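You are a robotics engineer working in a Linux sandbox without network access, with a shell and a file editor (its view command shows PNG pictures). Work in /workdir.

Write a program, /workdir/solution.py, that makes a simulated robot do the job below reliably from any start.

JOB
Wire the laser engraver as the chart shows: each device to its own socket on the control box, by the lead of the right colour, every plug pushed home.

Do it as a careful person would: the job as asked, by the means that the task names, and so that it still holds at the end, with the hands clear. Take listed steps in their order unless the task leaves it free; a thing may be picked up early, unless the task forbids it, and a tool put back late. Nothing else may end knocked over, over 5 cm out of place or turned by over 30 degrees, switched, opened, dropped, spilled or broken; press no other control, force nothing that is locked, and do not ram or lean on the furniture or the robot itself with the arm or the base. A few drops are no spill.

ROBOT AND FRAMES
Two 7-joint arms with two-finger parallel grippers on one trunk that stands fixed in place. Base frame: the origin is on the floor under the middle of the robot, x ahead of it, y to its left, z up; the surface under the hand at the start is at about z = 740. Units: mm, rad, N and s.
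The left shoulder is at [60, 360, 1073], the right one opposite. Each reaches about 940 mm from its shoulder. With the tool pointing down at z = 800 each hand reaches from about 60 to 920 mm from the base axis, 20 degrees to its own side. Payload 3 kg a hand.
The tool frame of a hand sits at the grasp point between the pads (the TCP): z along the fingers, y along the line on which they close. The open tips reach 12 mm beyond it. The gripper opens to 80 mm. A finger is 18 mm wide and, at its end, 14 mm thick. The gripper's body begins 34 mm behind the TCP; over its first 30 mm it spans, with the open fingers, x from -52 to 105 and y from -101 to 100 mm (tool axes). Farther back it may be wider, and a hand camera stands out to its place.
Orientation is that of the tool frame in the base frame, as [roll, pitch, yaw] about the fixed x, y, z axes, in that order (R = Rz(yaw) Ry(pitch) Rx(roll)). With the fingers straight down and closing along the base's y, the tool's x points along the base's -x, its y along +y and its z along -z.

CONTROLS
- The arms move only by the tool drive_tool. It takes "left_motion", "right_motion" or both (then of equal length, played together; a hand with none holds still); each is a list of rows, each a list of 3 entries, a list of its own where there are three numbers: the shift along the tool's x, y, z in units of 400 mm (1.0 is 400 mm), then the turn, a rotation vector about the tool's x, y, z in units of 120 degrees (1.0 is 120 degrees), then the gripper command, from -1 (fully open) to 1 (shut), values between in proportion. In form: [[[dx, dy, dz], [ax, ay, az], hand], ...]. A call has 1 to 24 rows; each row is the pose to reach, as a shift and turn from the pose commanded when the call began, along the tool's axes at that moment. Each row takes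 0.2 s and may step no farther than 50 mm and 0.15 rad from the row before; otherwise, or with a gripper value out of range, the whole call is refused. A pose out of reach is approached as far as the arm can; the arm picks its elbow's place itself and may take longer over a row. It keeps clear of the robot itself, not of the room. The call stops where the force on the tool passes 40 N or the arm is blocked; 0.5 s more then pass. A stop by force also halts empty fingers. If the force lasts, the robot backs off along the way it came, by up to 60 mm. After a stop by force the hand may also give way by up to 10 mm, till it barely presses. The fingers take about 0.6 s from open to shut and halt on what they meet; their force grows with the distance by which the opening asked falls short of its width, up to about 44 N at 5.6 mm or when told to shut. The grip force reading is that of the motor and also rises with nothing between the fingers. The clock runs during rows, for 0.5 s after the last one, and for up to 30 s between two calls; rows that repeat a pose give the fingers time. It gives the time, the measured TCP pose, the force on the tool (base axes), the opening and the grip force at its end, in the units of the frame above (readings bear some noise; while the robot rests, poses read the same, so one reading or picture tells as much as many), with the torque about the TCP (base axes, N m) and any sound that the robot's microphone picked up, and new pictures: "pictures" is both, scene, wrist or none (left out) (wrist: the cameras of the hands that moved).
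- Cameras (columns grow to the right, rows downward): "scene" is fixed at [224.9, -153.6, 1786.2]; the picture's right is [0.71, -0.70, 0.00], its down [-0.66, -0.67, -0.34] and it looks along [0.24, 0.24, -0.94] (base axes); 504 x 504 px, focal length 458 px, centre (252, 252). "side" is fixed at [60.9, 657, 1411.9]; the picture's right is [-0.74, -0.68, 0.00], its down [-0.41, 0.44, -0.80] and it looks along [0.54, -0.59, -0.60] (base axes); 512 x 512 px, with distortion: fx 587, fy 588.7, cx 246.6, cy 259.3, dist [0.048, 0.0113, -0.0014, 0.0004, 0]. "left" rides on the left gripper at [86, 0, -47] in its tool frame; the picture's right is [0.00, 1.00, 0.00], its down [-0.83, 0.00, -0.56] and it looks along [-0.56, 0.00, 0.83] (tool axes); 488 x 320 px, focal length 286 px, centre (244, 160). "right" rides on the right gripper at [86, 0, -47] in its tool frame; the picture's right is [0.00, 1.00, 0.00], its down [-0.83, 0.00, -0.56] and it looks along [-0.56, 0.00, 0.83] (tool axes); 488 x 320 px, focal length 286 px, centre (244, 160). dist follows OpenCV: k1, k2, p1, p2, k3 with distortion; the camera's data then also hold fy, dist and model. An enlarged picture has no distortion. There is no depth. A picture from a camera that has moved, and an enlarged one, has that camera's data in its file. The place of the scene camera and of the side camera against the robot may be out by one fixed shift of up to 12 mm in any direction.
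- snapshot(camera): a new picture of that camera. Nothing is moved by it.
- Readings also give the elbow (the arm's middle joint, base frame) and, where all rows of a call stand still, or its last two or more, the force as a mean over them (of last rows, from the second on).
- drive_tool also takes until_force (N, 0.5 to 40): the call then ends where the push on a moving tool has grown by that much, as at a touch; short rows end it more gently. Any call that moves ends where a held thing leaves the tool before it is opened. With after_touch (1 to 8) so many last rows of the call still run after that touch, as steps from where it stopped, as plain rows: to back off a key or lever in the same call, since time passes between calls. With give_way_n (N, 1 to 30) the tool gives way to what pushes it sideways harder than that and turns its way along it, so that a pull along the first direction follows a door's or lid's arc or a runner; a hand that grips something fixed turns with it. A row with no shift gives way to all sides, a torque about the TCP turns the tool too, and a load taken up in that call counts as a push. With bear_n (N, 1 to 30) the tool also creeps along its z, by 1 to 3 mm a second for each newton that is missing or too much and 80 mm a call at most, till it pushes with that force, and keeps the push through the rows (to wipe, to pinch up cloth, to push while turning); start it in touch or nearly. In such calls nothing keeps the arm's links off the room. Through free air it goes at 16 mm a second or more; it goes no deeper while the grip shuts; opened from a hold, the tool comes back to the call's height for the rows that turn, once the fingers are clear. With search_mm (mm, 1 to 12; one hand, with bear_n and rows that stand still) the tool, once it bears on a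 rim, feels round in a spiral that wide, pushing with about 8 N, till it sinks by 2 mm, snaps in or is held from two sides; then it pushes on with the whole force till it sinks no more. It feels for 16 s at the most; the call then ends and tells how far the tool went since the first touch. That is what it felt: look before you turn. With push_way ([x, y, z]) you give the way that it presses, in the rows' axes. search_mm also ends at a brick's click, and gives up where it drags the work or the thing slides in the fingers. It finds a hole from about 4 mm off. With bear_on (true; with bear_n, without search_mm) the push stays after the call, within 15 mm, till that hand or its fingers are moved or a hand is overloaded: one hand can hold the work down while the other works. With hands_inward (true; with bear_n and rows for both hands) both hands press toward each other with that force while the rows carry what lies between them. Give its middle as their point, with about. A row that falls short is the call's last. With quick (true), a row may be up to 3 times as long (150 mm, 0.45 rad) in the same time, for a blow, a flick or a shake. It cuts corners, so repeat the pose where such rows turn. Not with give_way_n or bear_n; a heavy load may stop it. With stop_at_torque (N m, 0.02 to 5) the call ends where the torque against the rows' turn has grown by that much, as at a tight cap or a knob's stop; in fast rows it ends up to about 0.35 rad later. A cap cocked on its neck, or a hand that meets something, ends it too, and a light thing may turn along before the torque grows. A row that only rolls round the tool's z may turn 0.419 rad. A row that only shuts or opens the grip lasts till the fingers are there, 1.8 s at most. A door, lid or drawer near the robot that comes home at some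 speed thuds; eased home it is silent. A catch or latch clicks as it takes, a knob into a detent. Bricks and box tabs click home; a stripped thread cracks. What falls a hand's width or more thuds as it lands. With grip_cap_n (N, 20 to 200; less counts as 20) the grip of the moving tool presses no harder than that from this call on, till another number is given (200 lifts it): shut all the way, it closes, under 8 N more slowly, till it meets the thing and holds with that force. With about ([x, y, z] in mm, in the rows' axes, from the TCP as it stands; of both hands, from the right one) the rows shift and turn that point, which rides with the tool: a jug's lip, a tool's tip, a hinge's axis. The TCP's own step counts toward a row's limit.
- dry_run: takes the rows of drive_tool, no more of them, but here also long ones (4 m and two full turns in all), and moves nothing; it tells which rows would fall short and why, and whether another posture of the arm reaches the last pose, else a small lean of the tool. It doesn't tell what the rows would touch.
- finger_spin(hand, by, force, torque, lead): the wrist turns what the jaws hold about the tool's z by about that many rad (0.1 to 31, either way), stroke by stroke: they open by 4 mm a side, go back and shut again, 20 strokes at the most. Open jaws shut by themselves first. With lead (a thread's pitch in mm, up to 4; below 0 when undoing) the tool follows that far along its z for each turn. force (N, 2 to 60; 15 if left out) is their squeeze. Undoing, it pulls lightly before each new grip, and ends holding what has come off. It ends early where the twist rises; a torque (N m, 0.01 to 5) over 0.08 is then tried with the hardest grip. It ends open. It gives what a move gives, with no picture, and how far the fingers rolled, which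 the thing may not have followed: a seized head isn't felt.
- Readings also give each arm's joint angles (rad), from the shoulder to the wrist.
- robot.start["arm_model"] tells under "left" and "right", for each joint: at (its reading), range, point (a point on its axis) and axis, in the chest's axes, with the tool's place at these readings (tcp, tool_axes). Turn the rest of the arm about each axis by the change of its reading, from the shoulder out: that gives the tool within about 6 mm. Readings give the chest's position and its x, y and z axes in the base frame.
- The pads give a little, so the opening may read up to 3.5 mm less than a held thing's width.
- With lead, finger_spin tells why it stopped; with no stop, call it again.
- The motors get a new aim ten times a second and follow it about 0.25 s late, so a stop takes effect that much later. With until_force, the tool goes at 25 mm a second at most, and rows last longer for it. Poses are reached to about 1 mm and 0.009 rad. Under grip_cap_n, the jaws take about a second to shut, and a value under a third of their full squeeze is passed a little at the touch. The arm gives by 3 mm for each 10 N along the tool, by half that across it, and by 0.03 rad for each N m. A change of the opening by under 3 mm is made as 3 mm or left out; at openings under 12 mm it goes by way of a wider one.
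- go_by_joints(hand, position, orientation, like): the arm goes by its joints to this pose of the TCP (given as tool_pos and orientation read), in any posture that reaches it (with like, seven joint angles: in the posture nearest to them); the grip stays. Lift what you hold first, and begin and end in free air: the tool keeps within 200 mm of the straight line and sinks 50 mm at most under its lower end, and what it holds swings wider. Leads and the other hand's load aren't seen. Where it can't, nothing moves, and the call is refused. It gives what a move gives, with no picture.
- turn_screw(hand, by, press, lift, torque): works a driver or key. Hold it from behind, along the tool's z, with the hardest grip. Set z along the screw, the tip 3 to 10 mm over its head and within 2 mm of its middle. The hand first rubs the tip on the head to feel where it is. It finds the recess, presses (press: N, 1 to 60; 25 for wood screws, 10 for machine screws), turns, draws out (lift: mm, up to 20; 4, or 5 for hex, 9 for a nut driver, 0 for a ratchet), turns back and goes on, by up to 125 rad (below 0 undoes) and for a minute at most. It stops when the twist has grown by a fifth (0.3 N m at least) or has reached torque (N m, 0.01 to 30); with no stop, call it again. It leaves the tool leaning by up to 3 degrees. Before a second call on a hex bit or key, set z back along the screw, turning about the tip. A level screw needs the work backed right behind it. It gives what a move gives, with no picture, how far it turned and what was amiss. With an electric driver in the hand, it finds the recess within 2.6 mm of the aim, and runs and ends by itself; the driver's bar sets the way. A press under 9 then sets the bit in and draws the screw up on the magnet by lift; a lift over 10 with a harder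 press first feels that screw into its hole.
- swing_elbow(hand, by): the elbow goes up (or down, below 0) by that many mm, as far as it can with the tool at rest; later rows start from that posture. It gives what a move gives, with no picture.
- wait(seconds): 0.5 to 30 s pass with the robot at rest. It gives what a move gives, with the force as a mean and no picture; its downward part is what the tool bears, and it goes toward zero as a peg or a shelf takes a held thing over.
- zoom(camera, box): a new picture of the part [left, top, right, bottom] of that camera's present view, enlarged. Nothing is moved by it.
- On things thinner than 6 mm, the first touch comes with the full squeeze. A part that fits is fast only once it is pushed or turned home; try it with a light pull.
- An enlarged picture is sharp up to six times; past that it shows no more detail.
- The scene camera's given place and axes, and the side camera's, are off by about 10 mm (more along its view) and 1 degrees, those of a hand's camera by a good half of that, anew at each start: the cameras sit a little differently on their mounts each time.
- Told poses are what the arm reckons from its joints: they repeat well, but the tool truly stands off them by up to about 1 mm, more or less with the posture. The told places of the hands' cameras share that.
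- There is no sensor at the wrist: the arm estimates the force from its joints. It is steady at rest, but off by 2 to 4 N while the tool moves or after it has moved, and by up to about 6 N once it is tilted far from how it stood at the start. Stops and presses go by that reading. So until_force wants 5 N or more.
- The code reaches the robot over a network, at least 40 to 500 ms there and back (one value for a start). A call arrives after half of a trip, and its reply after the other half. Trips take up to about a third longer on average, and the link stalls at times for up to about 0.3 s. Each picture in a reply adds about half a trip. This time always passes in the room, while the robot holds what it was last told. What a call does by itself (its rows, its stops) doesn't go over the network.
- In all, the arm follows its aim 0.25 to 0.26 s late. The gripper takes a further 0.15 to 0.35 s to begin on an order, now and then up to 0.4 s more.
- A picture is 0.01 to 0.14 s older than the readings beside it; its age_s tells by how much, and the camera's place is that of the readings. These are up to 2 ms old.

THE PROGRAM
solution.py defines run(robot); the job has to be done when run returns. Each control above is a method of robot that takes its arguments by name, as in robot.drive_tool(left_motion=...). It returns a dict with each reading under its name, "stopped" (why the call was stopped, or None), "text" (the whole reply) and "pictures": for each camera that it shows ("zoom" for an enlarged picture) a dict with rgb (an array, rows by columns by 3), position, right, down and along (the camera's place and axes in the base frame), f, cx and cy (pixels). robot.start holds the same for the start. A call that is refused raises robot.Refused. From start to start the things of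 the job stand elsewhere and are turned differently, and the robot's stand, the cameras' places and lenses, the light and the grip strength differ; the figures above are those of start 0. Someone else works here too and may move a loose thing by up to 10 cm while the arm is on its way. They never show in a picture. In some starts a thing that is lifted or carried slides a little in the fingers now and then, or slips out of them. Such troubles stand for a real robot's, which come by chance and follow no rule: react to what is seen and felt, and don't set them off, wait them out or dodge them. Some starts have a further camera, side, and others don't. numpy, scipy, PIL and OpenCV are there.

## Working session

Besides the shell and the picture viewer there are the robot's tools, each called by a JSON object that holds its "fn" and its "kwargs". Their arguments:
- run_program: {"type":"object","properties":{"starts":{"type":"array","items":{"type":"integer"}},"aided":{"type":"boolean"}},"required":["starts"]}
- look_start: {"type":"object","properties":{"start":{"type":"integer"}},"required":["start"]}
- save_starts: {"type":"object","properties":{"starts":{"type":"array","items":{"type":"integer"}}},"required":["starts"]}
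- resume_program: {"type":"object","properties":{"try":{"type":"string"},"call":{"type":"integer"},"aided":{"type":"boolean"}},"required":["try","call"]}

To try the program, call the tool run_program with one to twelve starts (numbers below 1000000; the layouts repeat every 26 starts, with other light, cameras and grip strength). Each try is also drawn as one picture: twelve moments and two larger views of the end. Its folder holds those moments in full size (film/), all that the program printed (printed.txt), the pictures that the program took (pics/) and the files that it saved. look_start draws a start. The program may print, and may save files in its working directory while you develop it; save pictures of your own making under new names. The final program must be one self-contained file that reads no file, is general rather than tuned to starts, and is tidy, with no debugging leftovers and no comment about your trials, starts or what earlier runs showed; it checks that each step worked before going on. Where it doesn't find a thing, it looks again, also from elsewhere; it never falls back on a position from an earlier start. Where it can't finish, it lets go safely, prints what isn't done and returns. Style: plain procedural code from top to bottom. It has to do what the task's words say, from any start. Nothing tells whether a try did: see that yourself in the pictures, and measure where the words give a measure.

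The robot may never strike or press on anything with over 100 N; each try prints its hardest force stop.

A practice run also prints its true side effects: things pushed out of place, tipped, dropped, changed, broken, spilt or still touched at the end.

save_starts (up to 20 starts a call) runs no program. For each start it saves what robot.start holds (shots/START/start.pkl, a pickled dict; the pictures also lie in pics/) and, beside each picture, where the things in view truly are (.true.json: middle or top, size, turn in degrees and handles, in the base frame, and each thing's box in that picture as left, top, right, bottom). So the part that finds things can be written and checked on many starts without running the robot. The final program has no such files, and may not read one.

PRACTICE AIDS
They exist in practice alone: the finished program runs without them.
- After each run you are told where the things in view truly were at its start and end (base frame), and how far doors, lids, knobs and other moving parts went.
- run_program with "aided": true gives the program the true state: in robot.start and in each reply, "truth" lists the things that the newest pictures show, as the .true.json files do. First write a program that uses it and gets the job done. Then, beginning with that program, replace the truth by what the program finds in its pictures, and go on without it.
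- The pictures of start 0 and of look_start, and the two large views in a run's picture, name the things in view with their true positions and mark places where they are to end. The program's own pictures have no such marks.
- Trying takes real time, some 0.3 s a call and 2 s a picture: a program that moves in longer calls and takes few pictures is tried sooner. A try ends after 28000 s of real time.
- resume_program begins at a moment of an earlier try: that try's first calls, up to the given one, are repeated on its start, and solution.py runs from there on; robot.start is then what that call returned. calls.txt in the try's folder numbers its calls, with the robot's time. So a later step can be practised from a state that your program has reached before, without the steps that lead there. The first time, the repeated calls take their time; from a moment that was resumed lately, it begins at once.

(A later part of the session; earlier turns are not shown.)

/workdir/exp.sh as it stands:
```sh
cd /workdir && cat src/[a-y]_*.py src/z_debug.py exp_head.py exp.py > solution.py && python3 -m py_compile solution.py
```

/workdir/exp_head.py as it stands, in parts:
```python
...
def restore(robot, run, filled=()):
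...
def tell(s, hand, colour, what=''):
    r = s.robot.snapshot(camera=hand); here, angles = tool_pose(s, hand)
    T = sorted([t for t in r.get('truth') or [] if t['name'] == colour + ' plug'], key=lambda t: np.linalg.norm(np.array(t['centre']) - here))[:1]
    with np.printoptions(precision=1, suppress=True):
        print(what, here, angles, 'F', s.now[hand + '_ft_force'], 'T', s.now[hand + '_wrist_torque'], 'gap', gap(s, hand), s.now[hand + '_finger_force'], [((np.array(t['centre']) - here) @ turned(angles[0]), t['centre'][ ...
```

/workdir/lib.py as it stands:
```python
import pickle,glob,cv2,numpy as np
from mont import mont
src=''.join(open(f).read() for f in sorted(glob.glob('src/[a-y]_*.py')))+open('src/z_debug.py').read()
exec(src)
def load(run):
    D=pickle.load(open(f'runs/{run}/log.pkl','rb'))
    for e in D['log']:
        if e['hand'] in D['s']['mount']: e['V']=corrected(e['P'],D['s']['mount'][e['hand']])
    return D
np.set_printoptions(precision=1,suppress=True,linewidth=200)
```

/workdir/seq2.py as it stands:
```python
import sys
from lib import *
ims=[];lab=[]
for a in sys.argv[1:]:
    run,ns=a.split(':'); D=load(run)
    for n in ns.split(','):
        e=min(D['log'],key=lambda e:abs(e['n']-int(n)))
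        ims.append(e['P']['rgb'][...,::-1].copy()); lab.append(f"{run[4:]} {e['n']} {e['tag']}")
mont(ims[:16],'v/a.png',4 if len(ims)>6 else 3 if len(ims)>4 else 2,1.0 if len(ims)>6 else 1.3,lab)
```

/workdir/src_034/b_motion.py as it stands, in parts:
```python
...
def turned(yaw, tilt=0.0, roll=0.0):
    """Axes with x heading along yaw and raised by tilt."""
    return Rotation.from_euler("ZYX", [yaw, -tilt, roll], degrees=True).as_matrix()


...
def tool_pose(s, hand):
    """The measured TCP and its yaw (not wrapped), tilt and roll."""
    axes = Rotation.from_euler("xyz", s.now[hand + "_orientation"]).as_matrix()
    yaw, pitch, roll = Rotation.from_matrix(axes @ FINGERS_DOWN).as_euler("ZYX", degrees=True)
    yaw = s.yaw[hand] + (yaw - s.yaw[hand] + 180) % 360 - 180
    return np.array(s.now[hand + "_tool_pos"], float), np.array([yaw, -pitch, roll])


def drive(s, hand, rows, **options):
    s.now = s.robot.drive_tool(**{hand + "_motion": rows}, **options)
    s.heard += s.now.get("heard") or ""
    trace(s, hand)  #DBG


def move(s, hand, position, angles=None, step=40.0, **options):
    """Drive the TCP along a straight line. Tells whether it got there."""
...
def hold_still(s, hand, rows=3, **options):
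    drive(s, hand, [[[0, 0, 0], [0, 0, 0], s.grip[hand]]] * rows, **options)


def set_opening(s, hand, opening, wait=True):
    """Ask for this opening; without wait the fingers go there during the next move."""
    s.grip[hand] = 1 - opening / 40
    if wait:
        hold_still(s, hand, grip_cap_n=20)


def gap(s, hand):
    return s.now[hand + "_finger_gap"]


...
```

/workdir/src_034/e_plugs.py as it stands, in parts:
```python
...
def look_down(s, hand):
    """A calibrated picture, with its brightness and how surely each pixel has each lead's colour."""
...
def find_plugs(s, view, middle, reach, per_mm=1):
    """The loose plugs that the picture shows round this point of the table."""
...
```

```bash
cd /workdir && python3 seq2.py 034_start57:345,347,349,351,1017,1021 034_start70:333,337,349 034_start55:282,313,346 034_start67:303,307,370,386; grep -h "insert" runs/03[24]*/debug.txt runs/026*/debug.txt | grep -v snap | sed 's/.*\(box\|device\) None//' | cut -c1-60 | sort -k1.3n | tr '\n' ';'
```

```text
 [-3.   2.4 -2.3] -4.20 2.90 ): the force on the to; [ 2.4  5.6 -2.8] 1.00 13.10 ): the force on the to; [ 2.5 -3.5  4.6] 0.50 13.00 ; [ 2.6 -1.3  7.2] 0.10 13.00 ; [12.  -1.8  1.5] 2.70 13.00 ; [12.7 -1.1  3.1] 2.90 13.00 ; [13.   0.3  1.3] 3.50 13.00 ; [13.   1.1  4.8] 4.20 13.10 ; [13.1  1.7 -0.2] 2.90 13.00 ; [13.6  0.2 -0.5] 2.60 13.10 ; [13.7  1.  -5.1] 3.70 13.10 : it sank and bears ag; [13.7 -1.4 -2. ] 7.60 13.40 ): it sank and bears a; [14.   1.6  0.1] 2.30 13.00 ; [14.  -0.8 -1.3] 2.50 13.00 ; [14.2 -0.8  0.9] 3.00 13.00 ; [14.3  0.2  1.9] 4.20 13.00 : it sank and bears ag; [14.3  0.9  0.5] 3.20 13.00 ; [14.3 -0.2  3.8] 3.70 13.20 ; [14.3 -0.6 -0.2] 2.30 13.00 ; [14.4  1.2 -0.6] 2.40 13.00 ; [14.4 -1.2  1.8] 3.40 13.10 ; [14.5  0.4  6. ] 4.70 13.10 ): it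 sank and bears a; [14.5 -0.3  1.9] 3.20 13.10 ; [14.5 -0.8  0.3] 2.10 12.90 ; [14.6 -0.3  5.1] 5.10 13.00 : it sank and bears ag; [14.7  0.9 -4. ] 4.50 13.10 : it sank and bears ag; [14.7  1.9  3.6] 3.50 13.10 : it sank and bears ag; [14.7 -0.5  1.7] 4.10 13.00 : it sank and bears ag; [14.7 -0.6  1.8] 3.40 13.00 ; [14.7 -0.6  1.8] 4.00 13.10 : it sank and bears ag; [14.8  0.6  1.1] 2.60 12.90 ; [15.   0.1  3. ] 4.00 13.50 ; [15.  -0.2  3.2] 4.00 13.50 : it sank and bears ag; [15.  -0.3 -1.1] 2.60 13.30 ; [15.1  0.6  3.5] 3.70 13.20 ): it sank and bears a; [15.1 -1.7  2.7] 3.40 13.10 ; [15.2  1.6  1.6] 3.40 13.20 ; [15.2 -0.8  3. ] 2.70 13.00 : it sank and bears ag; [15.3 -0.9  1.3] 4.30 13.00 ): it sank and bears a; [15.4 -1.2  2.1] 3.40 13.00 ; [15.4 -1.4  0.7] 3.20 13.00 ; [15.6  0.2  2.2] 3.30 13.20 : it sank and bears ag; [15.6  0.4  1.4] 2.90 13.00 ; [15.7  0.6  1.8] 3.20 13.00 : it sank and bears ag; [15.8 -0.1  1.1] 4.00 13.00 ): it sank and bears a; [15.8 -1.8  7.4] 5.20 13.00 : it sank and bears ag; [16.1  0.7  2.6] 3.90 13.00 : it sank and bears ag; [16.1  1.2  2.1] 3.80 13.00 ): it sank and bears a; [16.4  1.2  0.8] 2.20 13.20 ; [16.7  0.7  1.3] 3.60 13.40 ; [16.7 -0.3  3.5] 3.80 13.20 ; [16.9  0.2 -0.1] 4.30 13.20 ; [16.9 -0.9 -0.1] 3.90 12.90 ): it sank and bears a; [17.1 -0.4  0.8] 4.50 13.00 : it sank and bears ag; [17.1 -0.8  1.6] 4.40 13.10 ): it sank and bears a; [17.2  0.3  3.8] 3.30 13.30 ; [17.3  2.3  3.2] 3.20 13.10 ; [17.9  0.7  1. ] 5.30 13.30 ): it sank and bears a; [17.9  1.4  0.4] 4.70 13.10 : it sank and bears ag; [18.   0.2 -2.3] 3.30 13.50 ; [18.  -0.9  1.4] 3.40 13.40 ; [18.2  2.7  3.4] 5.20 13.10 : it sank and bears ag; [18.3 -1.2  1.8] 6.00 13.10 ): it sank and bears a; [18.4 -1.2  1.5] 5.10 13.00 : it sank and bears ag; [19.3  0.9  0.2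] 5.80 13.30 ): it sank and bears a; [19.9  0.9  0.4] 6.00 13.40 : it sank and bears ag; [20.  -1.   1.2] 6.40 13.00 : it sank and bears ag; [22.6  0.8  2.9] 6.90 13.50 : it sank and bears ag; [23.9  1.3  4.6] 5.20 13.10 : it sank and bears ag; [24.3  2.3  0.9] 2.70 13.20 ): it sank and bears a; [31.   0.8 -5.3] 5.60 13.40 ): it sank and bears a; [31.9  2.  -1.8] -0.10 13.00 ): the force on the to; [32.2  0.1 -2.1] -0.10 13.00 ): the force on the to; [33.3  1.2 -4.6] 8.30 13.40 ): it sank and bears a;
```

View /workdir/v/a.png

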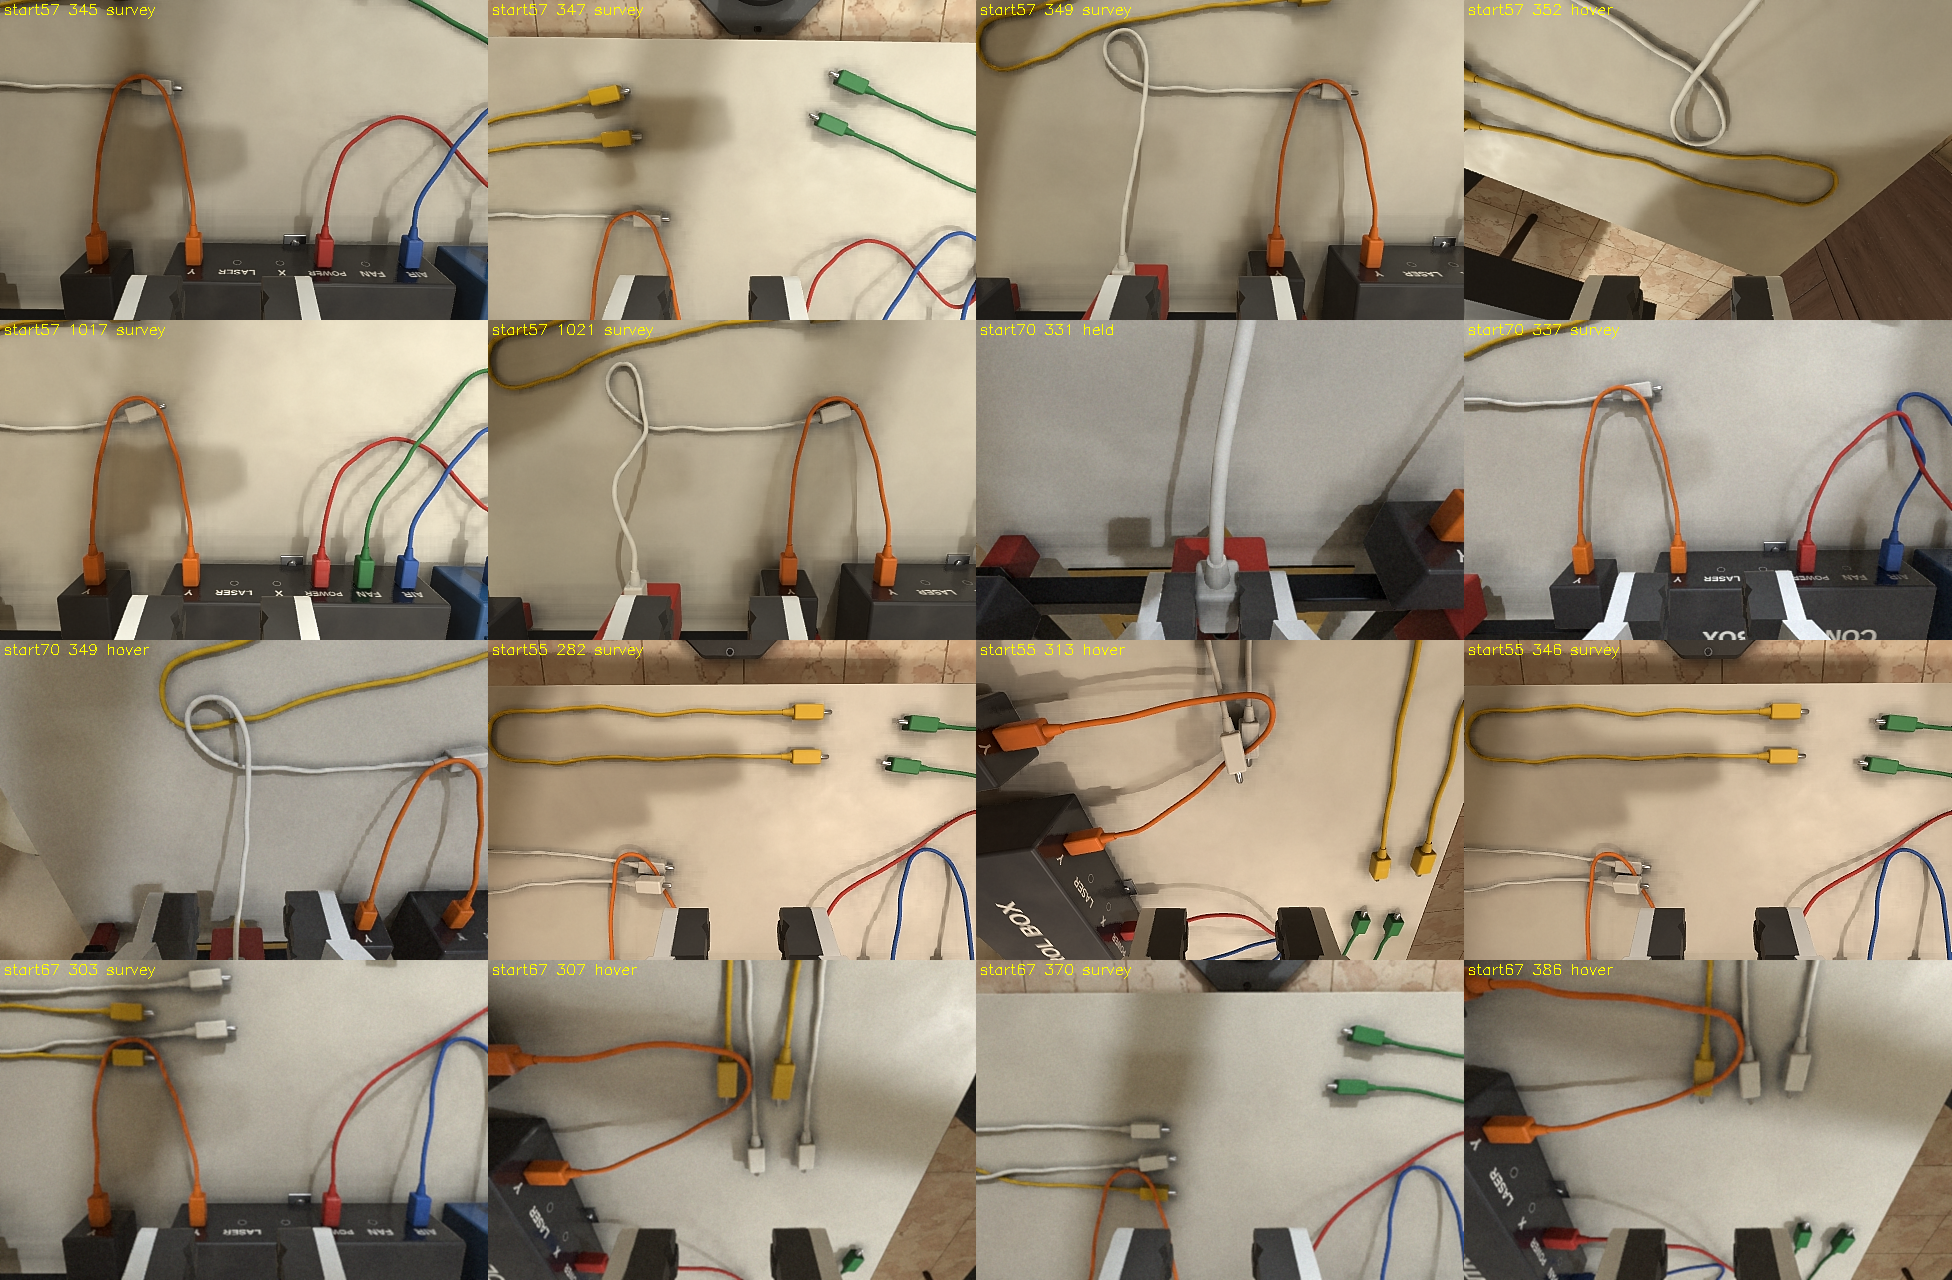

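```bash
cd /workdir && python3 - <<'E'
import glob,re
seen={}
for f in sorted(glob.glob('runs/0[123]*_start*/debug.txt'),reverse=True):
    n=int(re.search(r'start(\d+)',f)[1])%26
    if n in seen: continue
    t=open(f).read()
    if t.count('mount')<2: continue
    l=re.search(r'survey left \d+ (.*)',t); r=re.search(r'survey right \d+ (.*)',t)
    if l and r: seen[n]=(l[1],r[1])
for n in sorted(seen):
    out=[]
    for x in seen[n]:
        P=re.findall(r'(\w+)\((-?\d+),(-?\d+),(-?\d+)d',x)
        out.append(' '.join(f'{c[0]}({d},{y})' for c,d,y,a in sorted(P,key=lambda p:int(p[1])) if c not in('blue','orange')))
    print(n,out[0],'|',out[1])
E
```

```text
0 r(186,24) r(227,17) g(262,85) g(303,76) | w(167,-95) w(209,-99) y(247,-122) y(288,-132)
1 r(75,23) r(118,23) g(252,89) g(293,81) | w(166,15) w(204,-0) y(252,-13) y(294,-13)
2 r(161,68) r(199,87) g(256,12) g(293,32) | w(136,-15) w(174,2) y(255,-113) y(296,-125)
3 r(177,-0) r(217,-10) g(255,103) g(293,120) | w(109,-141) w(149,-142) y(266,9) y(308,10)
4 r(151,103) r(194,102) g(245,39) g(285,24) | w(178,-103) w(217,-88) y(254,-167) y(295,-156)
5 r(122,-6) r(164,-8) g(259,46) g(298,61) | w(159,-135) w(201,-137) y(241,-159) y(282,-168)
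6 r(171,55) r(204,28) g(257,73) g(300,65) | w(176,-85) w(216,-71) y(244,-184) y(284,-202)
7 r(156,22) r(199,17) g(243,169) g(301,180) | w(162,-106) w(204,-110) y(264,-44) y(306,-36)
8 r(174,79) r(205,80) g(256,66) g(295,84) | w(165,-51) w(205,-63) y(245,-6) y(287,-9)
9 r(53,20) r(92,5) g(258,40) g(300,38) | y(163,7) w(170,-97) y(199,28) w(212,-91)
10 r(156,-15) r(195,1) g(261,133) g(303,127) | w(176,-122) w(217,-130) y(250,-48) y(291,-56)
11 r(88,1) r(127,-13) g(261,89) g(303,93) | w(186,-101) w(236,-61) y(240,-170) y(320,-167)
12 r(159,21) r(200,20) g(247,34) g(288,38) | w(174,-134) w(216,-125) y(273,-84) y(298,-55)
13 r(168,-8) r(206,10) g(256,28) g(293,8) | w(109,-196) w(109,-147) y(245,-194) y(286,-204)
14 r(121,-11) r(163,-14) g(242,52) g(283,45) | w(162,-191) w(196,-169) y(263,-92) y(286,-60)
15 r(206,-15) r(249,-13) g(253,63) g(294,77) | y(147,-164) w(174,-85) y(190,-161) w(216,-90)
16 r(106,8) r(146,-5) g(256,63) g(292,40) | w(218,-25) w(252,-48) y(263,-134) y(306,-131)
17 r(176,12) r(213,28) g(235,139) g(278,135) | w(173,-119) w(213,-137) y(257,-26) y(298,-33)
18 r(165,-9) r(204,9) g(239,93) g(281,99) | w(165,-135) w(207,-141) y(261,-53) y(302,-63)
19 r(177,107) r(213,128) g(258,133) g(300,127) | w(168,-56) w(210,-51) y(269,-99) y(292,-68)
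20 r(175,25) r(216,38) g(237,106) g(278,97) | w(174,-114) w(214,-99) y(261,9) y(303,14)
21 r(146,22) r(187,16) g(246,88) g(288,90) | w(158,-65) w(200,-67) y(245,-101) y(285,-90)
22 r(153,143) r(192,131) g(239,-10) g(280,-4) | y(138,5) y(173,28) w(178,-106) w(217,-75)
23 r(149,17) r(193,19) g(239,101) g(287,97) | w(161,-100) w(203,-102) y(242,-97) y(283,-96)
24 r(112,-0) r(150,-17) g(253,40) g(295,39) | w(164,-140) w(185,-123) y(242,-41) y(284,-48)
25 r(131,-14) r(173,-17) g(243,123) g(284,135) | w(145,-173) w(187,-170) y(209,-15) y(249,-28)
```

```bash
cd /workdir && grep -h "passed\|force on" runs/034_start67/joints.txt | sed 's/ q\[[^]]*\] e\[[^]]*\]//' | cut -c1-170; grep -A3 -B8 "X on the control box snap" runs/034_start67/debug.txt | cut -c1-170; awk '$1>=1193 && $1<=1199' runs/034_start57/joints.txt | sed 's/ q\[[^]]*\] e\[[^]]*\]//' | cut -c1-170;
```

```text
170 r [565, -86, 764] [5, 8, 0] F[-1, 0, 0] g27.1  stopped in row 3 (right hand): the force on the tool changed by as muc
206 r [614, -163, 766] [-20, 8, -1] F[0, 1, 1] g10.1  stopped in row 1 (right hand): the force on the tool passed its limit 
463 r [532, -163, 764] [-5, 8, 0] F[-1, -1, 1] g27.1  stopped in row 1 (right hand): the force on the tool passed its limit 
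[797 #384] survey right 9 yellow(144,-124,90d,0.38,cov)
[797 #384] choice yellow(144,-124,90d,0.38,cov) grip 26
[802 #386] hover white(176,-123,95d,0.80) yellow(142,-134,90d,0.39)
[802 #386] entry 65.00 10.00
[816 #392] MISS right [ 573.6 -184.9  763.4] [90.3  8.3 -0.1] [-0.6 -0.6 -6. ] [ 0.1  0.  -0.1] None [0.13, 0.58, 0.17, 2.23, 0.15, 0.3, -1.44]
[816 #392] gripped 13.10 10.40 15
[816 #393]    peek grip [-143.1 -103.4  -32.8] in hand [ 20.5   0.9 -10.4] tilt 90
[836 #401]    peek before [-23.1   0.6   1.2] in hand [19.5 -0.1 -9.6] tilt 93
[841 #402] insert X on the control box snap [12.   0.6 -0.2] 10.20 13.10 ): it sank and bears a
[858 #410] survey left 2 green(249,66,-90d,0.73) green(295,76,-100d,0.71)
[858 #410] choice green(249,66,-90d,0.73) grip 26
[863 #412] hover green(249,65,-90d,0.69) green(294,83,90d,0.22)
1193 r [706, -230, 788] [0, 2, -1] F[-21, -1, 5] g13.7  
1194 r [705, -230, 788] [0, 3, -1] F[0, 2, 0] g13.7  
1195 r [705, -231, 787] [0, 3, -1] F[-1, 2, 0] g24.3  
1196 r [704, -231, 824] [0, 3, -1] F[0, 0, 0] g24.3  stopped in row 2 (right hand): the force on the tool changed by as muc
1197 r [634, -231, 929] [0, 0, 0] F[0, -1, -2] g24.3  
1198 r [686, -354, 921] [0, 3, 0] F[-1, -2, 0] g24.3  
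1199 r [701, -357, 841] [0, 3, 0] F[-2, -1, 0] g24.3  
```

```bash
cd /workdir && for r in "200 210" "457 466"; do set -- $r; awk -v a=$1 -v b=$2 '$1>=a && $1<=b' runs/034_start67/joints.txt | sed 's/ q\[[^]]*\] e\[[^]]*\]//' | cut -c1-130; done; python3 brief.py 034_start67 | grep -v survey | sed -n '6,9p;19,23p' | cut -c1-200; grep -c "passed its limit" runs/03[24]*/joints.txt | tr '\n' ' ' | sed 's/runs.//g;s/.joints.txt//g'
```

```text
201 r [613, -164, 903] [-20, 0, 0] F[-2, 0, 0] g40.1  
203 r [614, -163, 822] [-20, 8, 0] F[-2, 0, -1] g40.1  
204 r [612, -163, 762] [-20, 8, 0] F[0, 0, -2] g40.1  
205 r [614, -163, 762] [-20, 8, 0] F[-1, 0, -2] g40.1  
206 r [614, -163, 766] [-20, 8, -1] F[0, 1, 1] g10.1  stopped in row 1 (right hand): the force on the tool passed its limit 
207 r [614, -164, 784] [-20, 8, -1] F[0, 0, -3] g0.0  
208 r [585, -148, 785] [-20, 8, -1] F[0, -1, -2] g0.0  
209 r [587, -150, 785] [-20, 8, 0] F[-1, 0, -1] g0.0  
210 r [587, -150, 762] [-20, 8, 0] F[0, 0, 1] g0.0  
458 r [532, -163, 903] [0, 0, 0] F[0, 0, -1] g40.1  
460 r [532, -164, 822] [-5, 8, 0] F[-2, -2, 1] g40.1  
461 r [532, -163, 763] [-5, 8, 0] F[-1, 0, 0] g40.1  
462 r [532, -163, 762] [-5, 8, 0] F[-1, 0, 0] g40.1  
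463 r [532, -163, 764] [-5, 8, 0] F[-1, -1, 1] g27.1  stopped in row 1 (right hand): the force on the tool passed its limit 
464 r [532, -164, 784] [-5, 8, 0] F[-2, 2, -3] g3.4  
465 r [454, -156, 785] [-5, 8, 0] F[1, 0, -1] g0.0  
466 r [453, -156, 785] [-5, 8, 0] F[0, -1, -1] g0.0  
#143 orange(113,-119,90d,0.61) pinch put[-6,56]g27.0
#160 orange(116,-65,90d,0.68) pinch put[-32,21]g27.1
#177 orange(145,-47,110d,0.71) grip g13.1/9.9 | Y-dev snap d6.2
#200 orange(100,-123,70d,0.61) pinch put[-27,14]g10.1
#433 green(301,84,-130d,0.70) grip g13.1/11.0 | FAN-box snap d7.8
#457 white(182,-122,90d,0.86) pinch put[-78,7]g27.1
#474 white(176,-124,80d,0.62) grip g13.1/11.2 | LASER-dev snap d7.1
#499 white(225,-103,90d,0.80) grip g13.1/11.1 | LASER-box snap d6.7
again POWER-box:13.3 FAN-box:13.3 AIR-box:13.4 AIR-dev:13.4 FAN-dev:13.3 POWER-dev:13.4 X-box:13.4 LASER-box:13.4 Y-box:13.4 Y-dev:13.4 LASER-dev:13.4 X-dev:13.4
032_start29:0 032_start32:0 032_start36:0 032_start37:2 032_start38:0 032_start43:2 032_start44:2 032_start48:0 032_start49:0 032_start51:0 034_start52:0 034_start55:2 034_start57:1 034_start61:0 034_start62:0 034_start63:3 034_start65:0 034_start67:2 034_start70:1 034_start73:0 034_start74:2 034_start75:0 
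```

```bash
cd /workdir && for f in runs/03[24]*/joints.txt runs/026*/joints.txt; do grep -B1 "passed its limit" $f | grep -v '^--' | sed 's/ q\[[^]]*\] e\[[^]]*\]//' | awk -v f=$(echo $f | cut -c6-16) '{if (/passed/) print f, prev, "->", $0; match($0,/g[0-9.]+/); prev=substr($0,RSTART,RLENGTH)}' | sed 's/stopped.*//' ; done; grep -n "" runs/034_start67/calls.txt | sed -n '206p;463p'; cat runs/034_start67/printed.txt | tail -3; ls runs/034_start67
```

```text
032_start37 g13.1 -> 262 l [690, 180, 796] [0, 6, 0] F[-4, 1, 5] g13.1  
032_start37 g13.2 -> 445 r [696, -285, 841] [-1, 3, -1] F[-2, 0, 2] g13.2  
032_start43 g42.0 -> 169 r [711, 52, 763] [-20, 8, 0] F[1, -2, 1] g42.0  
032_start43 g41.2 -> 301 r [548, -21, 763] [25, 8, 0] F[0, -1, 1] g27.6  
032_start44 g27.0 -> 329 r [587, 14, 764] [0, 8, 0] F[-1, 0, 0] g27.3  
032_start44 g13.2 -> 562 r [741, 10, 788] [0, 13, -1] F[-4, -2, 3] g13.2  
034_start55 g13.0 -> 378 r [754, -253, 838] [0, 9, 0] F[-2, -1, -1] g13.0  
034_start55 g13.0 -> 381 r [754, -255, 837] [0, 9, 0] F[-1, 0, -1] g13.0  
034_start57 g13.7 -> 1139 l [705, 145, 789] [0, 2, 1] F[1, -2, 0] g13.7  
034_start63 g40.0 -> 194 l [635, 90, 764] [-5, 9, 0] F[1, 1, 4] g27.2  
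034_start63 g13.1 -> 383 r [676, -280, 840] [-1, 7, 3] F[-5, -2, 6] g13.1  
034_start63 g12.9 -> 386 r [670, -284, 840] [0, 8, -1] F[-4, 0, 4] g2.9  
034_start67 g40.1 -> 206 r [614, -163, 766] [-20, 8, -1] F[0, 1, 1] g10.1  
034_start67 g40.1 -> 463 r [532, -163, 764] [-5, 8, 0] F[-1, -1, 1] g27.1  
034_start70 g42.2 -> 100 l [643, 87, 763] [10, 8, 0] F[-3, 2, 3] g28.6  
034_start74 g40.0 -> 192 r [686, -152, 763] [35, 8, 0] F[1, 0, -1] g40.0  
034_start74 g27.2 -> 238 r [636, -83, 762] [-30, 8, 0] F[0, -2, -2] g37.2  
026_start13 g13.0 -> 237 l [738, 405, 799] [0, 4, 0] F[-5, 2, 3] g13.0  
026_start18 g13.0 -> 420 l [739, 399, 796] [2, 14, -1] F[-2, 0, 2] g13.0  
026_start21 g13.0 -> 275 l [689, 455, 795] [0, 5, -2] F[-4, 0, 5] g13.0  
026_start22 g40.0 -> 66 l [697, 122, 763] [-30, 16, 0] F[0, -1, -1] g38.9  
026_start22 g40.5 -> 138 l [572, 87, 764] [-55, 8, 0] F[-1, 0, -1] g28.8  
026_start24 g27.1 -> 122 l [544, 307, 762] [-10, 8, 0] F[-1, 0, 2] g37.1  
026_start25 g13.1 -> 214 l [747, 505, 797] [-1, 2, -1] F[-6, -3, 2] g13.1  
206:206 382.5 s drive_tool
463:463 987.0 s drive_tool
All twelve plugs are home.
calls.txt
debug.txt
film
film.png
joints.txt
log.pkl
pics
printed.txt
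solution.py
```

```bash
cd /workdir && cat > exp.py <<'E'
def run(robot):
    s = restore(robot, '034_start67'); hand = 'right'
    set_opening(s, hand, 0); tell(s, hand, 'orange', 'fast')
E
sh exp.sh
```

```text
(no output)
```

{"fn": "resume_program", "kwargs": {"try": "034_start67", "call": 205}}

```text
start 67: the program ran to its end; ended at 383 s after 2 calls; force stops 0; side effects: le orange b is still touched; picture: runs/035_start67/film.png
truly, at the start (base frame, mm): blue lead middle [643.0, 94.0, 743.0]; blue plug middle [651.0, -3.0, 747.0], turned -110.0 degrees; blue plug middle [609.0, 2.0, 747.0], turned -102.0 degrees; green lead middle [487.0, 147.0, 743.0]; green plug middle [459.0, 22.0, 747.0], turned -165.0 degrees; green plug middle [420.0, 38.0, 747.0], turned 172.0 degrees; red lead middle [485.0, 100.0, 746.0]; red plug middle [507.0, -54.0, 747.0], turned -98.0 degrees; red plug middle [465.0, -52.0, 747.0], turned -82.0 degrees; yellow lead middle [540.0, -374.0, 742.0]; yellow plug middle [568.0, -204.0, 747.0], turned -162.0 degrees; yellow plug middle [526.0, -202.0, 747.0], turned -163.0 degrees; white lead middle [531.0, -260.0, 743.0]; white plug middle [542.0, -127.0, 747.0], turned 180.0 degrees; white plug middle [500.0, -132.0, 747.0], turned -168.0 degrees; orange lead middle [641.0, -300.0, 743.0]
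truly, at the end (base frame, mm): blue lead middle [608.0, 106.0, 762.0]; blue plug middle [700.0, 145.0, 780.0], turned -21.0 degrees; blue plug middle [701.0, 60.0, 781.0], turned -32.0 degrees; green lead middle [459.0, 155.0, 743.0]; green plug middle [459.0, 25.0, 747.0], turned 114.0 degrees; green plug middle [420.0, 36.0, 747.0], turned -127.0 degrees; red lead middle [463.0, 99.0, 746.0]; red plug middle [507.0, -54.0, 747.0], turned -140.0 degrees; red plug middle [466.0, -52.0, 747.0], turned 147.0 degrees; yellow lead middle [539.0, -374.0, 742.0]; yellow plug middle [568.0, -204.0, 747.0], turned -110.0 degrees; yellow plug middle [526.0, -202.0, 747.0], turned 159.0 degrees; white lead middle [530.0, -261.0, 743.0]; white plug middle [542.0, -128.0, 747.0], turned -172.0 degrees; white plug middle [500.0, -132.0, 747.0], turned -172.0 degrees; orange lead middle [607.0, -264.0, 753.0]
fast [ 613.7 -163.1  763.5] [-20.    8.4  -0.3] F [-1.5, 0.4, 0.0] T [0.05, -0.14, -0.05] gap 27.1 19.4 [] None
```

```bash
cd /workdir && cat > exp.py <<'E'
def run(robot):
    s = restore(robot, '034_start67'); hand = 'right'
    P, A = tool_pose(s, hand)
    for dz in (0, -1.2, 1):
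        for mode in ('fast', 'staged'):
            out = []
            for k in range(6):
                move(s, hand, P + [0, 0, 15], A); move(s, hand, P + [0, 0, dz], A, step=10, until_force=10)
                z = tool_pose(s, hand)[0][2]
                if mode == 'fast': set_opening(s, hand, 0)
                else:
                    s.grip[hand] = 1
                    drive(s, hand, [[[0, 0, 0], [0, 0, 0], 1 - o / 40] for o in (36.5, 33, 29.5, 26, 22.5, 22.5)], grip_cap_n=20)
                    s.grip[hand] = 1 - 22.5 / 40
                out.append(f"{z:.1f}/{gap(s, hand)}/{s.now[hand + '_ft_force'][2]}" + (' STOP ' + s.now['stopped'][60:140] if s.now['stopped'] else ''))
                set_opening(s, hand, 40)
            print(dz, mode, out)
E
sh exp.sh
```

```text
(no output)
```

{"fn": "resume_program", "kwargs": {"try": "034_start67", "call": 205}}

```text
start 67: the program ran to its end; ended at 593 s after 144 calls; force stops 1, the hardest at 114 N; side effects: none; picture: runs/036_start67/film.png
truly, at the start (base frame, mm): blue lead middle [643.0, 94.0, 743.0]; blue plug middle [651.0, -3.0, 747.0], turned -110.0 degrees; blue plug middle [609.0, 2.0, 747.0], turned -102.0 degrees; green lead middle [487.0, 147.0, 743.0]; green plug middle [459.0, 22.0, 747.0], turned -165.0 degrees; green plug middle [420.0, 38.0, 747.0], turned 172.0 degrees; red lead middle [485.0, 100.0, 746.0]; red plug middle [507.0, -54.0, 747.0], turned -98.0 degrees; red plug middle [465.0, -52.0, 747.0], turned -82.0 degrees; yellow lead middle [540.0, -374.0, 742.0]; yellow plug middle [568.0, -204.0, 747.0], turned -162.0 degrees; yellow plug middle [526.0, -202.0, 747.0], turned -163.0 degrees; white lead middle [531.0, -260.0, 743.0]; white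 plug middle [542.0, -127.0, 747.0], turned 180.0 degrees; white plug middle [500.0, -132.0, 747.0], turned -168.0 degrees; orange lead middle [641.0, -300.0, 743.0]
truly, at the end (base frame, mm): blue lead middle [608.0, 106.0, 762.0]; blue plug middle [700.0, 145.0, 780.0], turned -21.0 degrees; blue plug middle [701.0, 60.0, 781.0], turned -32.0 degrees; green lead middle [459.0, 155.0, 743.0]; green plug middle [459.0, 25.0, 747.0], turned 114.0 degrees; green plug middle [420.0, 36.0, 747.0], turned -127.0 degrees; red lead middle [463.0, 99.0, 746.0]; red plug middle [507.0, -54.0, 747.0], turned -140.0 degrees; red plug middle [466.0, -52.0, 747.0], turned 147.0 degrees; yellow lead middle [538.0, -374.0, 742.0]; yellow plug middle [567.0, -204.0, 747.0], turned 40.0 degrees; yellow plug middle [526.0, -202.0, 747.0], turned 159.0 degrees; white lead middle [529.0, -261.0, 743.0]; white plug middle [542.0, -128.0, 747.0], turned -168.0 degrees; white plug middle [500.0, -132.0, 747.0], turned 180.0 degrees; orange lead middle [620.0, -254.0, 751.0]
0 fast ['763.3/27.1/1.3', '761.9/27.1/0.4', '762.7/27.2/-1.1', '762.7/27.1/-1.7', '762.5/27.1/-0.4', '762.7/27.1/-0.1']
0 staged ['763.2/27.1/-1.5', '763.2/27.1/-1.1', '762.6/27.1/2.4', '762.1/32.2/0.1 STOP its limit at 114 N (the readings are from after the stop); the commanded pose is', '762.3/22.1/-0.3', '762.1/22.1/0.9']
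-1.2 fast ['762.2/0.0/1.2', '762.3/0.0/0.2', '762.0/0.0/-1.2', '760.8/0.0/-1.3', '761.5/0.0/0.1', '760.9/0.0/-0.2']
-1.2 staged ['761.6/22.0/1.1', '761.9/22.0/0.2', '761.3/22.0/-1.5', '761.9/22.0/-3.0', '761.9/22.9/-0.8', '761.7/22.9/0.0']
1 fast ['763.5/0.0/-0.7', '763.5/0.0/-0.4', '764.2/0.0/-0.6', '763.4/0.0/-1.7', '763.5/0.0/-1.7', '764.2/0.0/-1.2']
1 staged ['763.2/22.0/0.4', '763.5/22.0/0.4', '764.6/22.0/-0.5', '763.8/22.0/-0.4', '763.7/22.0/-0.3', '763.7/22.0/-0.2']
```

```bash
cd /workdir && cat > exp.py <<'E'
def run(robot):
    s = restore(robot, '034_start67'); hand = 'right'
    set_opening(s, hand, 0)
    C = np.array([420.0, 36, 747])
    move(s, hand, [420, -20, 950], (0, 0))
    s.sockets[0].colour = 'yellow'
    move(s, hand, [526, -202, 900], (0, 0))
    p = [p for p in find_plugs(s, look_down(s, hand), np.array([526, -202, 747.]), 45, per_mm=2) if p.colour == 'yellow']
    print([(q.centre, q.yaw) for q in p])
    p = min(p, key=lambda q: q.centre[0]); yaw = p.yaw - 90
    for along, across in ((0, 0), (-29.5, 0), (-33, 0), (-37, 0), (-43, 0), (-50, 0), (-70, 0), (29.5, 0), (34, 0), (0, 0), (0, -26)):
        at = p.centre + turned(p.yaw) @ [along, -across, 0]
        move(s, hand, at + [0, 0, 26], (yaw, 0))
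        hold_still(s, hand, 2)
        f0 = s.now[hand + '_ft_force'][2]
        move(s, hand, at + [0, 0, 0], step=1.5, until_force=6)
        hold_still(s, hand, 8, bear_n=6)
        print(along, across, round(tool_pose(s, hand)[0][2] - 12 - 747, 1), f0, s.now[hand + '_ft_force'][2])
        move(s, hand, at + [0, 0, 28], (yaw, 0))
E
sh exp.sh; awk '$1>=50 && $1<=58' runs/034_start67/joints.txt | cut -c1-60
```

```text
51 r [644, -467, 898] [12, 10, 0] q[-0.3, 0.3, 0.1, 2.2, 0.1
53 r [644, -496, 899] [-12, 10, 0] q[-0.2, 0.3, 0.0, 2.2, 0.
55 r [635, -497, 929] [-12, 0, 0] q[-0.2, 0.3, 0.0, 2.1, 0.0
56 r [420, -478, 1050] [0, 0, 0] q[-0.3, -0.5, -0.0, 2.6, -0
57 l [627, 19, 955] [0, -22, 0] q[0.0, 0.8, 0.7, 1.3, -0.3, 
```

{"fn": "resume_program", "kwargs": {"try": "034_start67", "call": 55}}

```text
start 67: the program ran to its end; ended at 166 s after 59 calls; force stops 0; side effects: none; picture: runs/037_start67/film.png
truly, at the start (base frame, mm): blue lead middle [643.0, 94.0, 743.0]; blue plug middle [651.0, -3.0, 747.0], turned -110.0 degrees; blue plug middle [609.0, 2.0, 747.0], turned -102.0 degrees; green lead middle [487.0, 147.0, 743.0]; green plug middle [459.0, 22.0, 747.0], turned -165.0 degrees; green plug middle [420.0, 38.0, 747.0], turned 172.0 degrees; red lead middle [485.0, 100.0, 746.0]; red plug middle [507.0, -54.0, 747.0], turned -98.0 degrees; red plug middle [465.0, -52.0, 747.0], turned -82.0 degrees; yellow lead middle [540.0, -374.0, 742.0]; yellow plug middle [568.0, -204.0, 747.0], turned -162.0 degrees; yellow plug middle [526.0, -202.0, 747.0], turned -163.0 degrees; white lead middle [531.0, -260.0, 743.0]; white plug middle [542.0, -127.0, 747.0], turned 180.0 degrees; white plug middle [500.0, -132.0, 747.0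], turned -168.0 degrees; orange lead middle [641.0, -300.0, 743.0]
truly, at the end (base frame, mm): blue lead middle [643.0, 94.0, 743.0]; blue plug middle [651.0, -3.0, 747.0], turned -110.0 degrees; blue plug middle [609.0, 2.0, 747.0], turned -102.0 degrees; green lead middle [487.0, 147.0, 743.0]; green plug middle [459.0, 22.0, 747.0], turned -165.0 degrees; green plug middle [420.0, 38.0, 747.0], turned 172.0 degrees; red lead middle [485.0, 100.0, 746.0]; red plug middle [507.0, -54.0, 747.0], turned -98.0 degrees; red plug middle [465.0, -52.0, 747.0], turned -82.0 degrees; yellow lead middle [540.0, -375.0, 743.0]; yellow plug middle [568.0, -204.0, 747.0], turned 142.0 degrees; yellow plug middle [523.0, -202.0, 747.0], turned 90.0 degrees; white lead middle [530.0, -260.0, 743.0]; white plug middle [542.0, -127.0, 747.0], turned 176.0 degrees; white plug middle [500.0, -132.0, 747.0], turned -160.0 degrees; orange lead middle [641.0, -300.0, 743.0]
[(array([ 526. , -202.5,  747. ]), np.float64(90.0)), (array([ 568.5, -205. ,  747. ]), np.float64(90.0))]
0 0 7.6 -1.1 5.7
-29.5 0 4.1 -1.4 6.1
-33 0 2.0 -1.2 5.4
-37 0 -2.4 -1.2 4.8
-43 0 -2.2 -0.6 3.1
-50 0 -3.0 -1.5 13.9
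-70 0 -2.4 -0.6 3.5
29.5 0 3.4 -1.2 5.2
34 0 -0.4 -1.2 6.1
0 0 7.6 -3.0 6.3
0 -26 -2.6 -0.9 8.1
```

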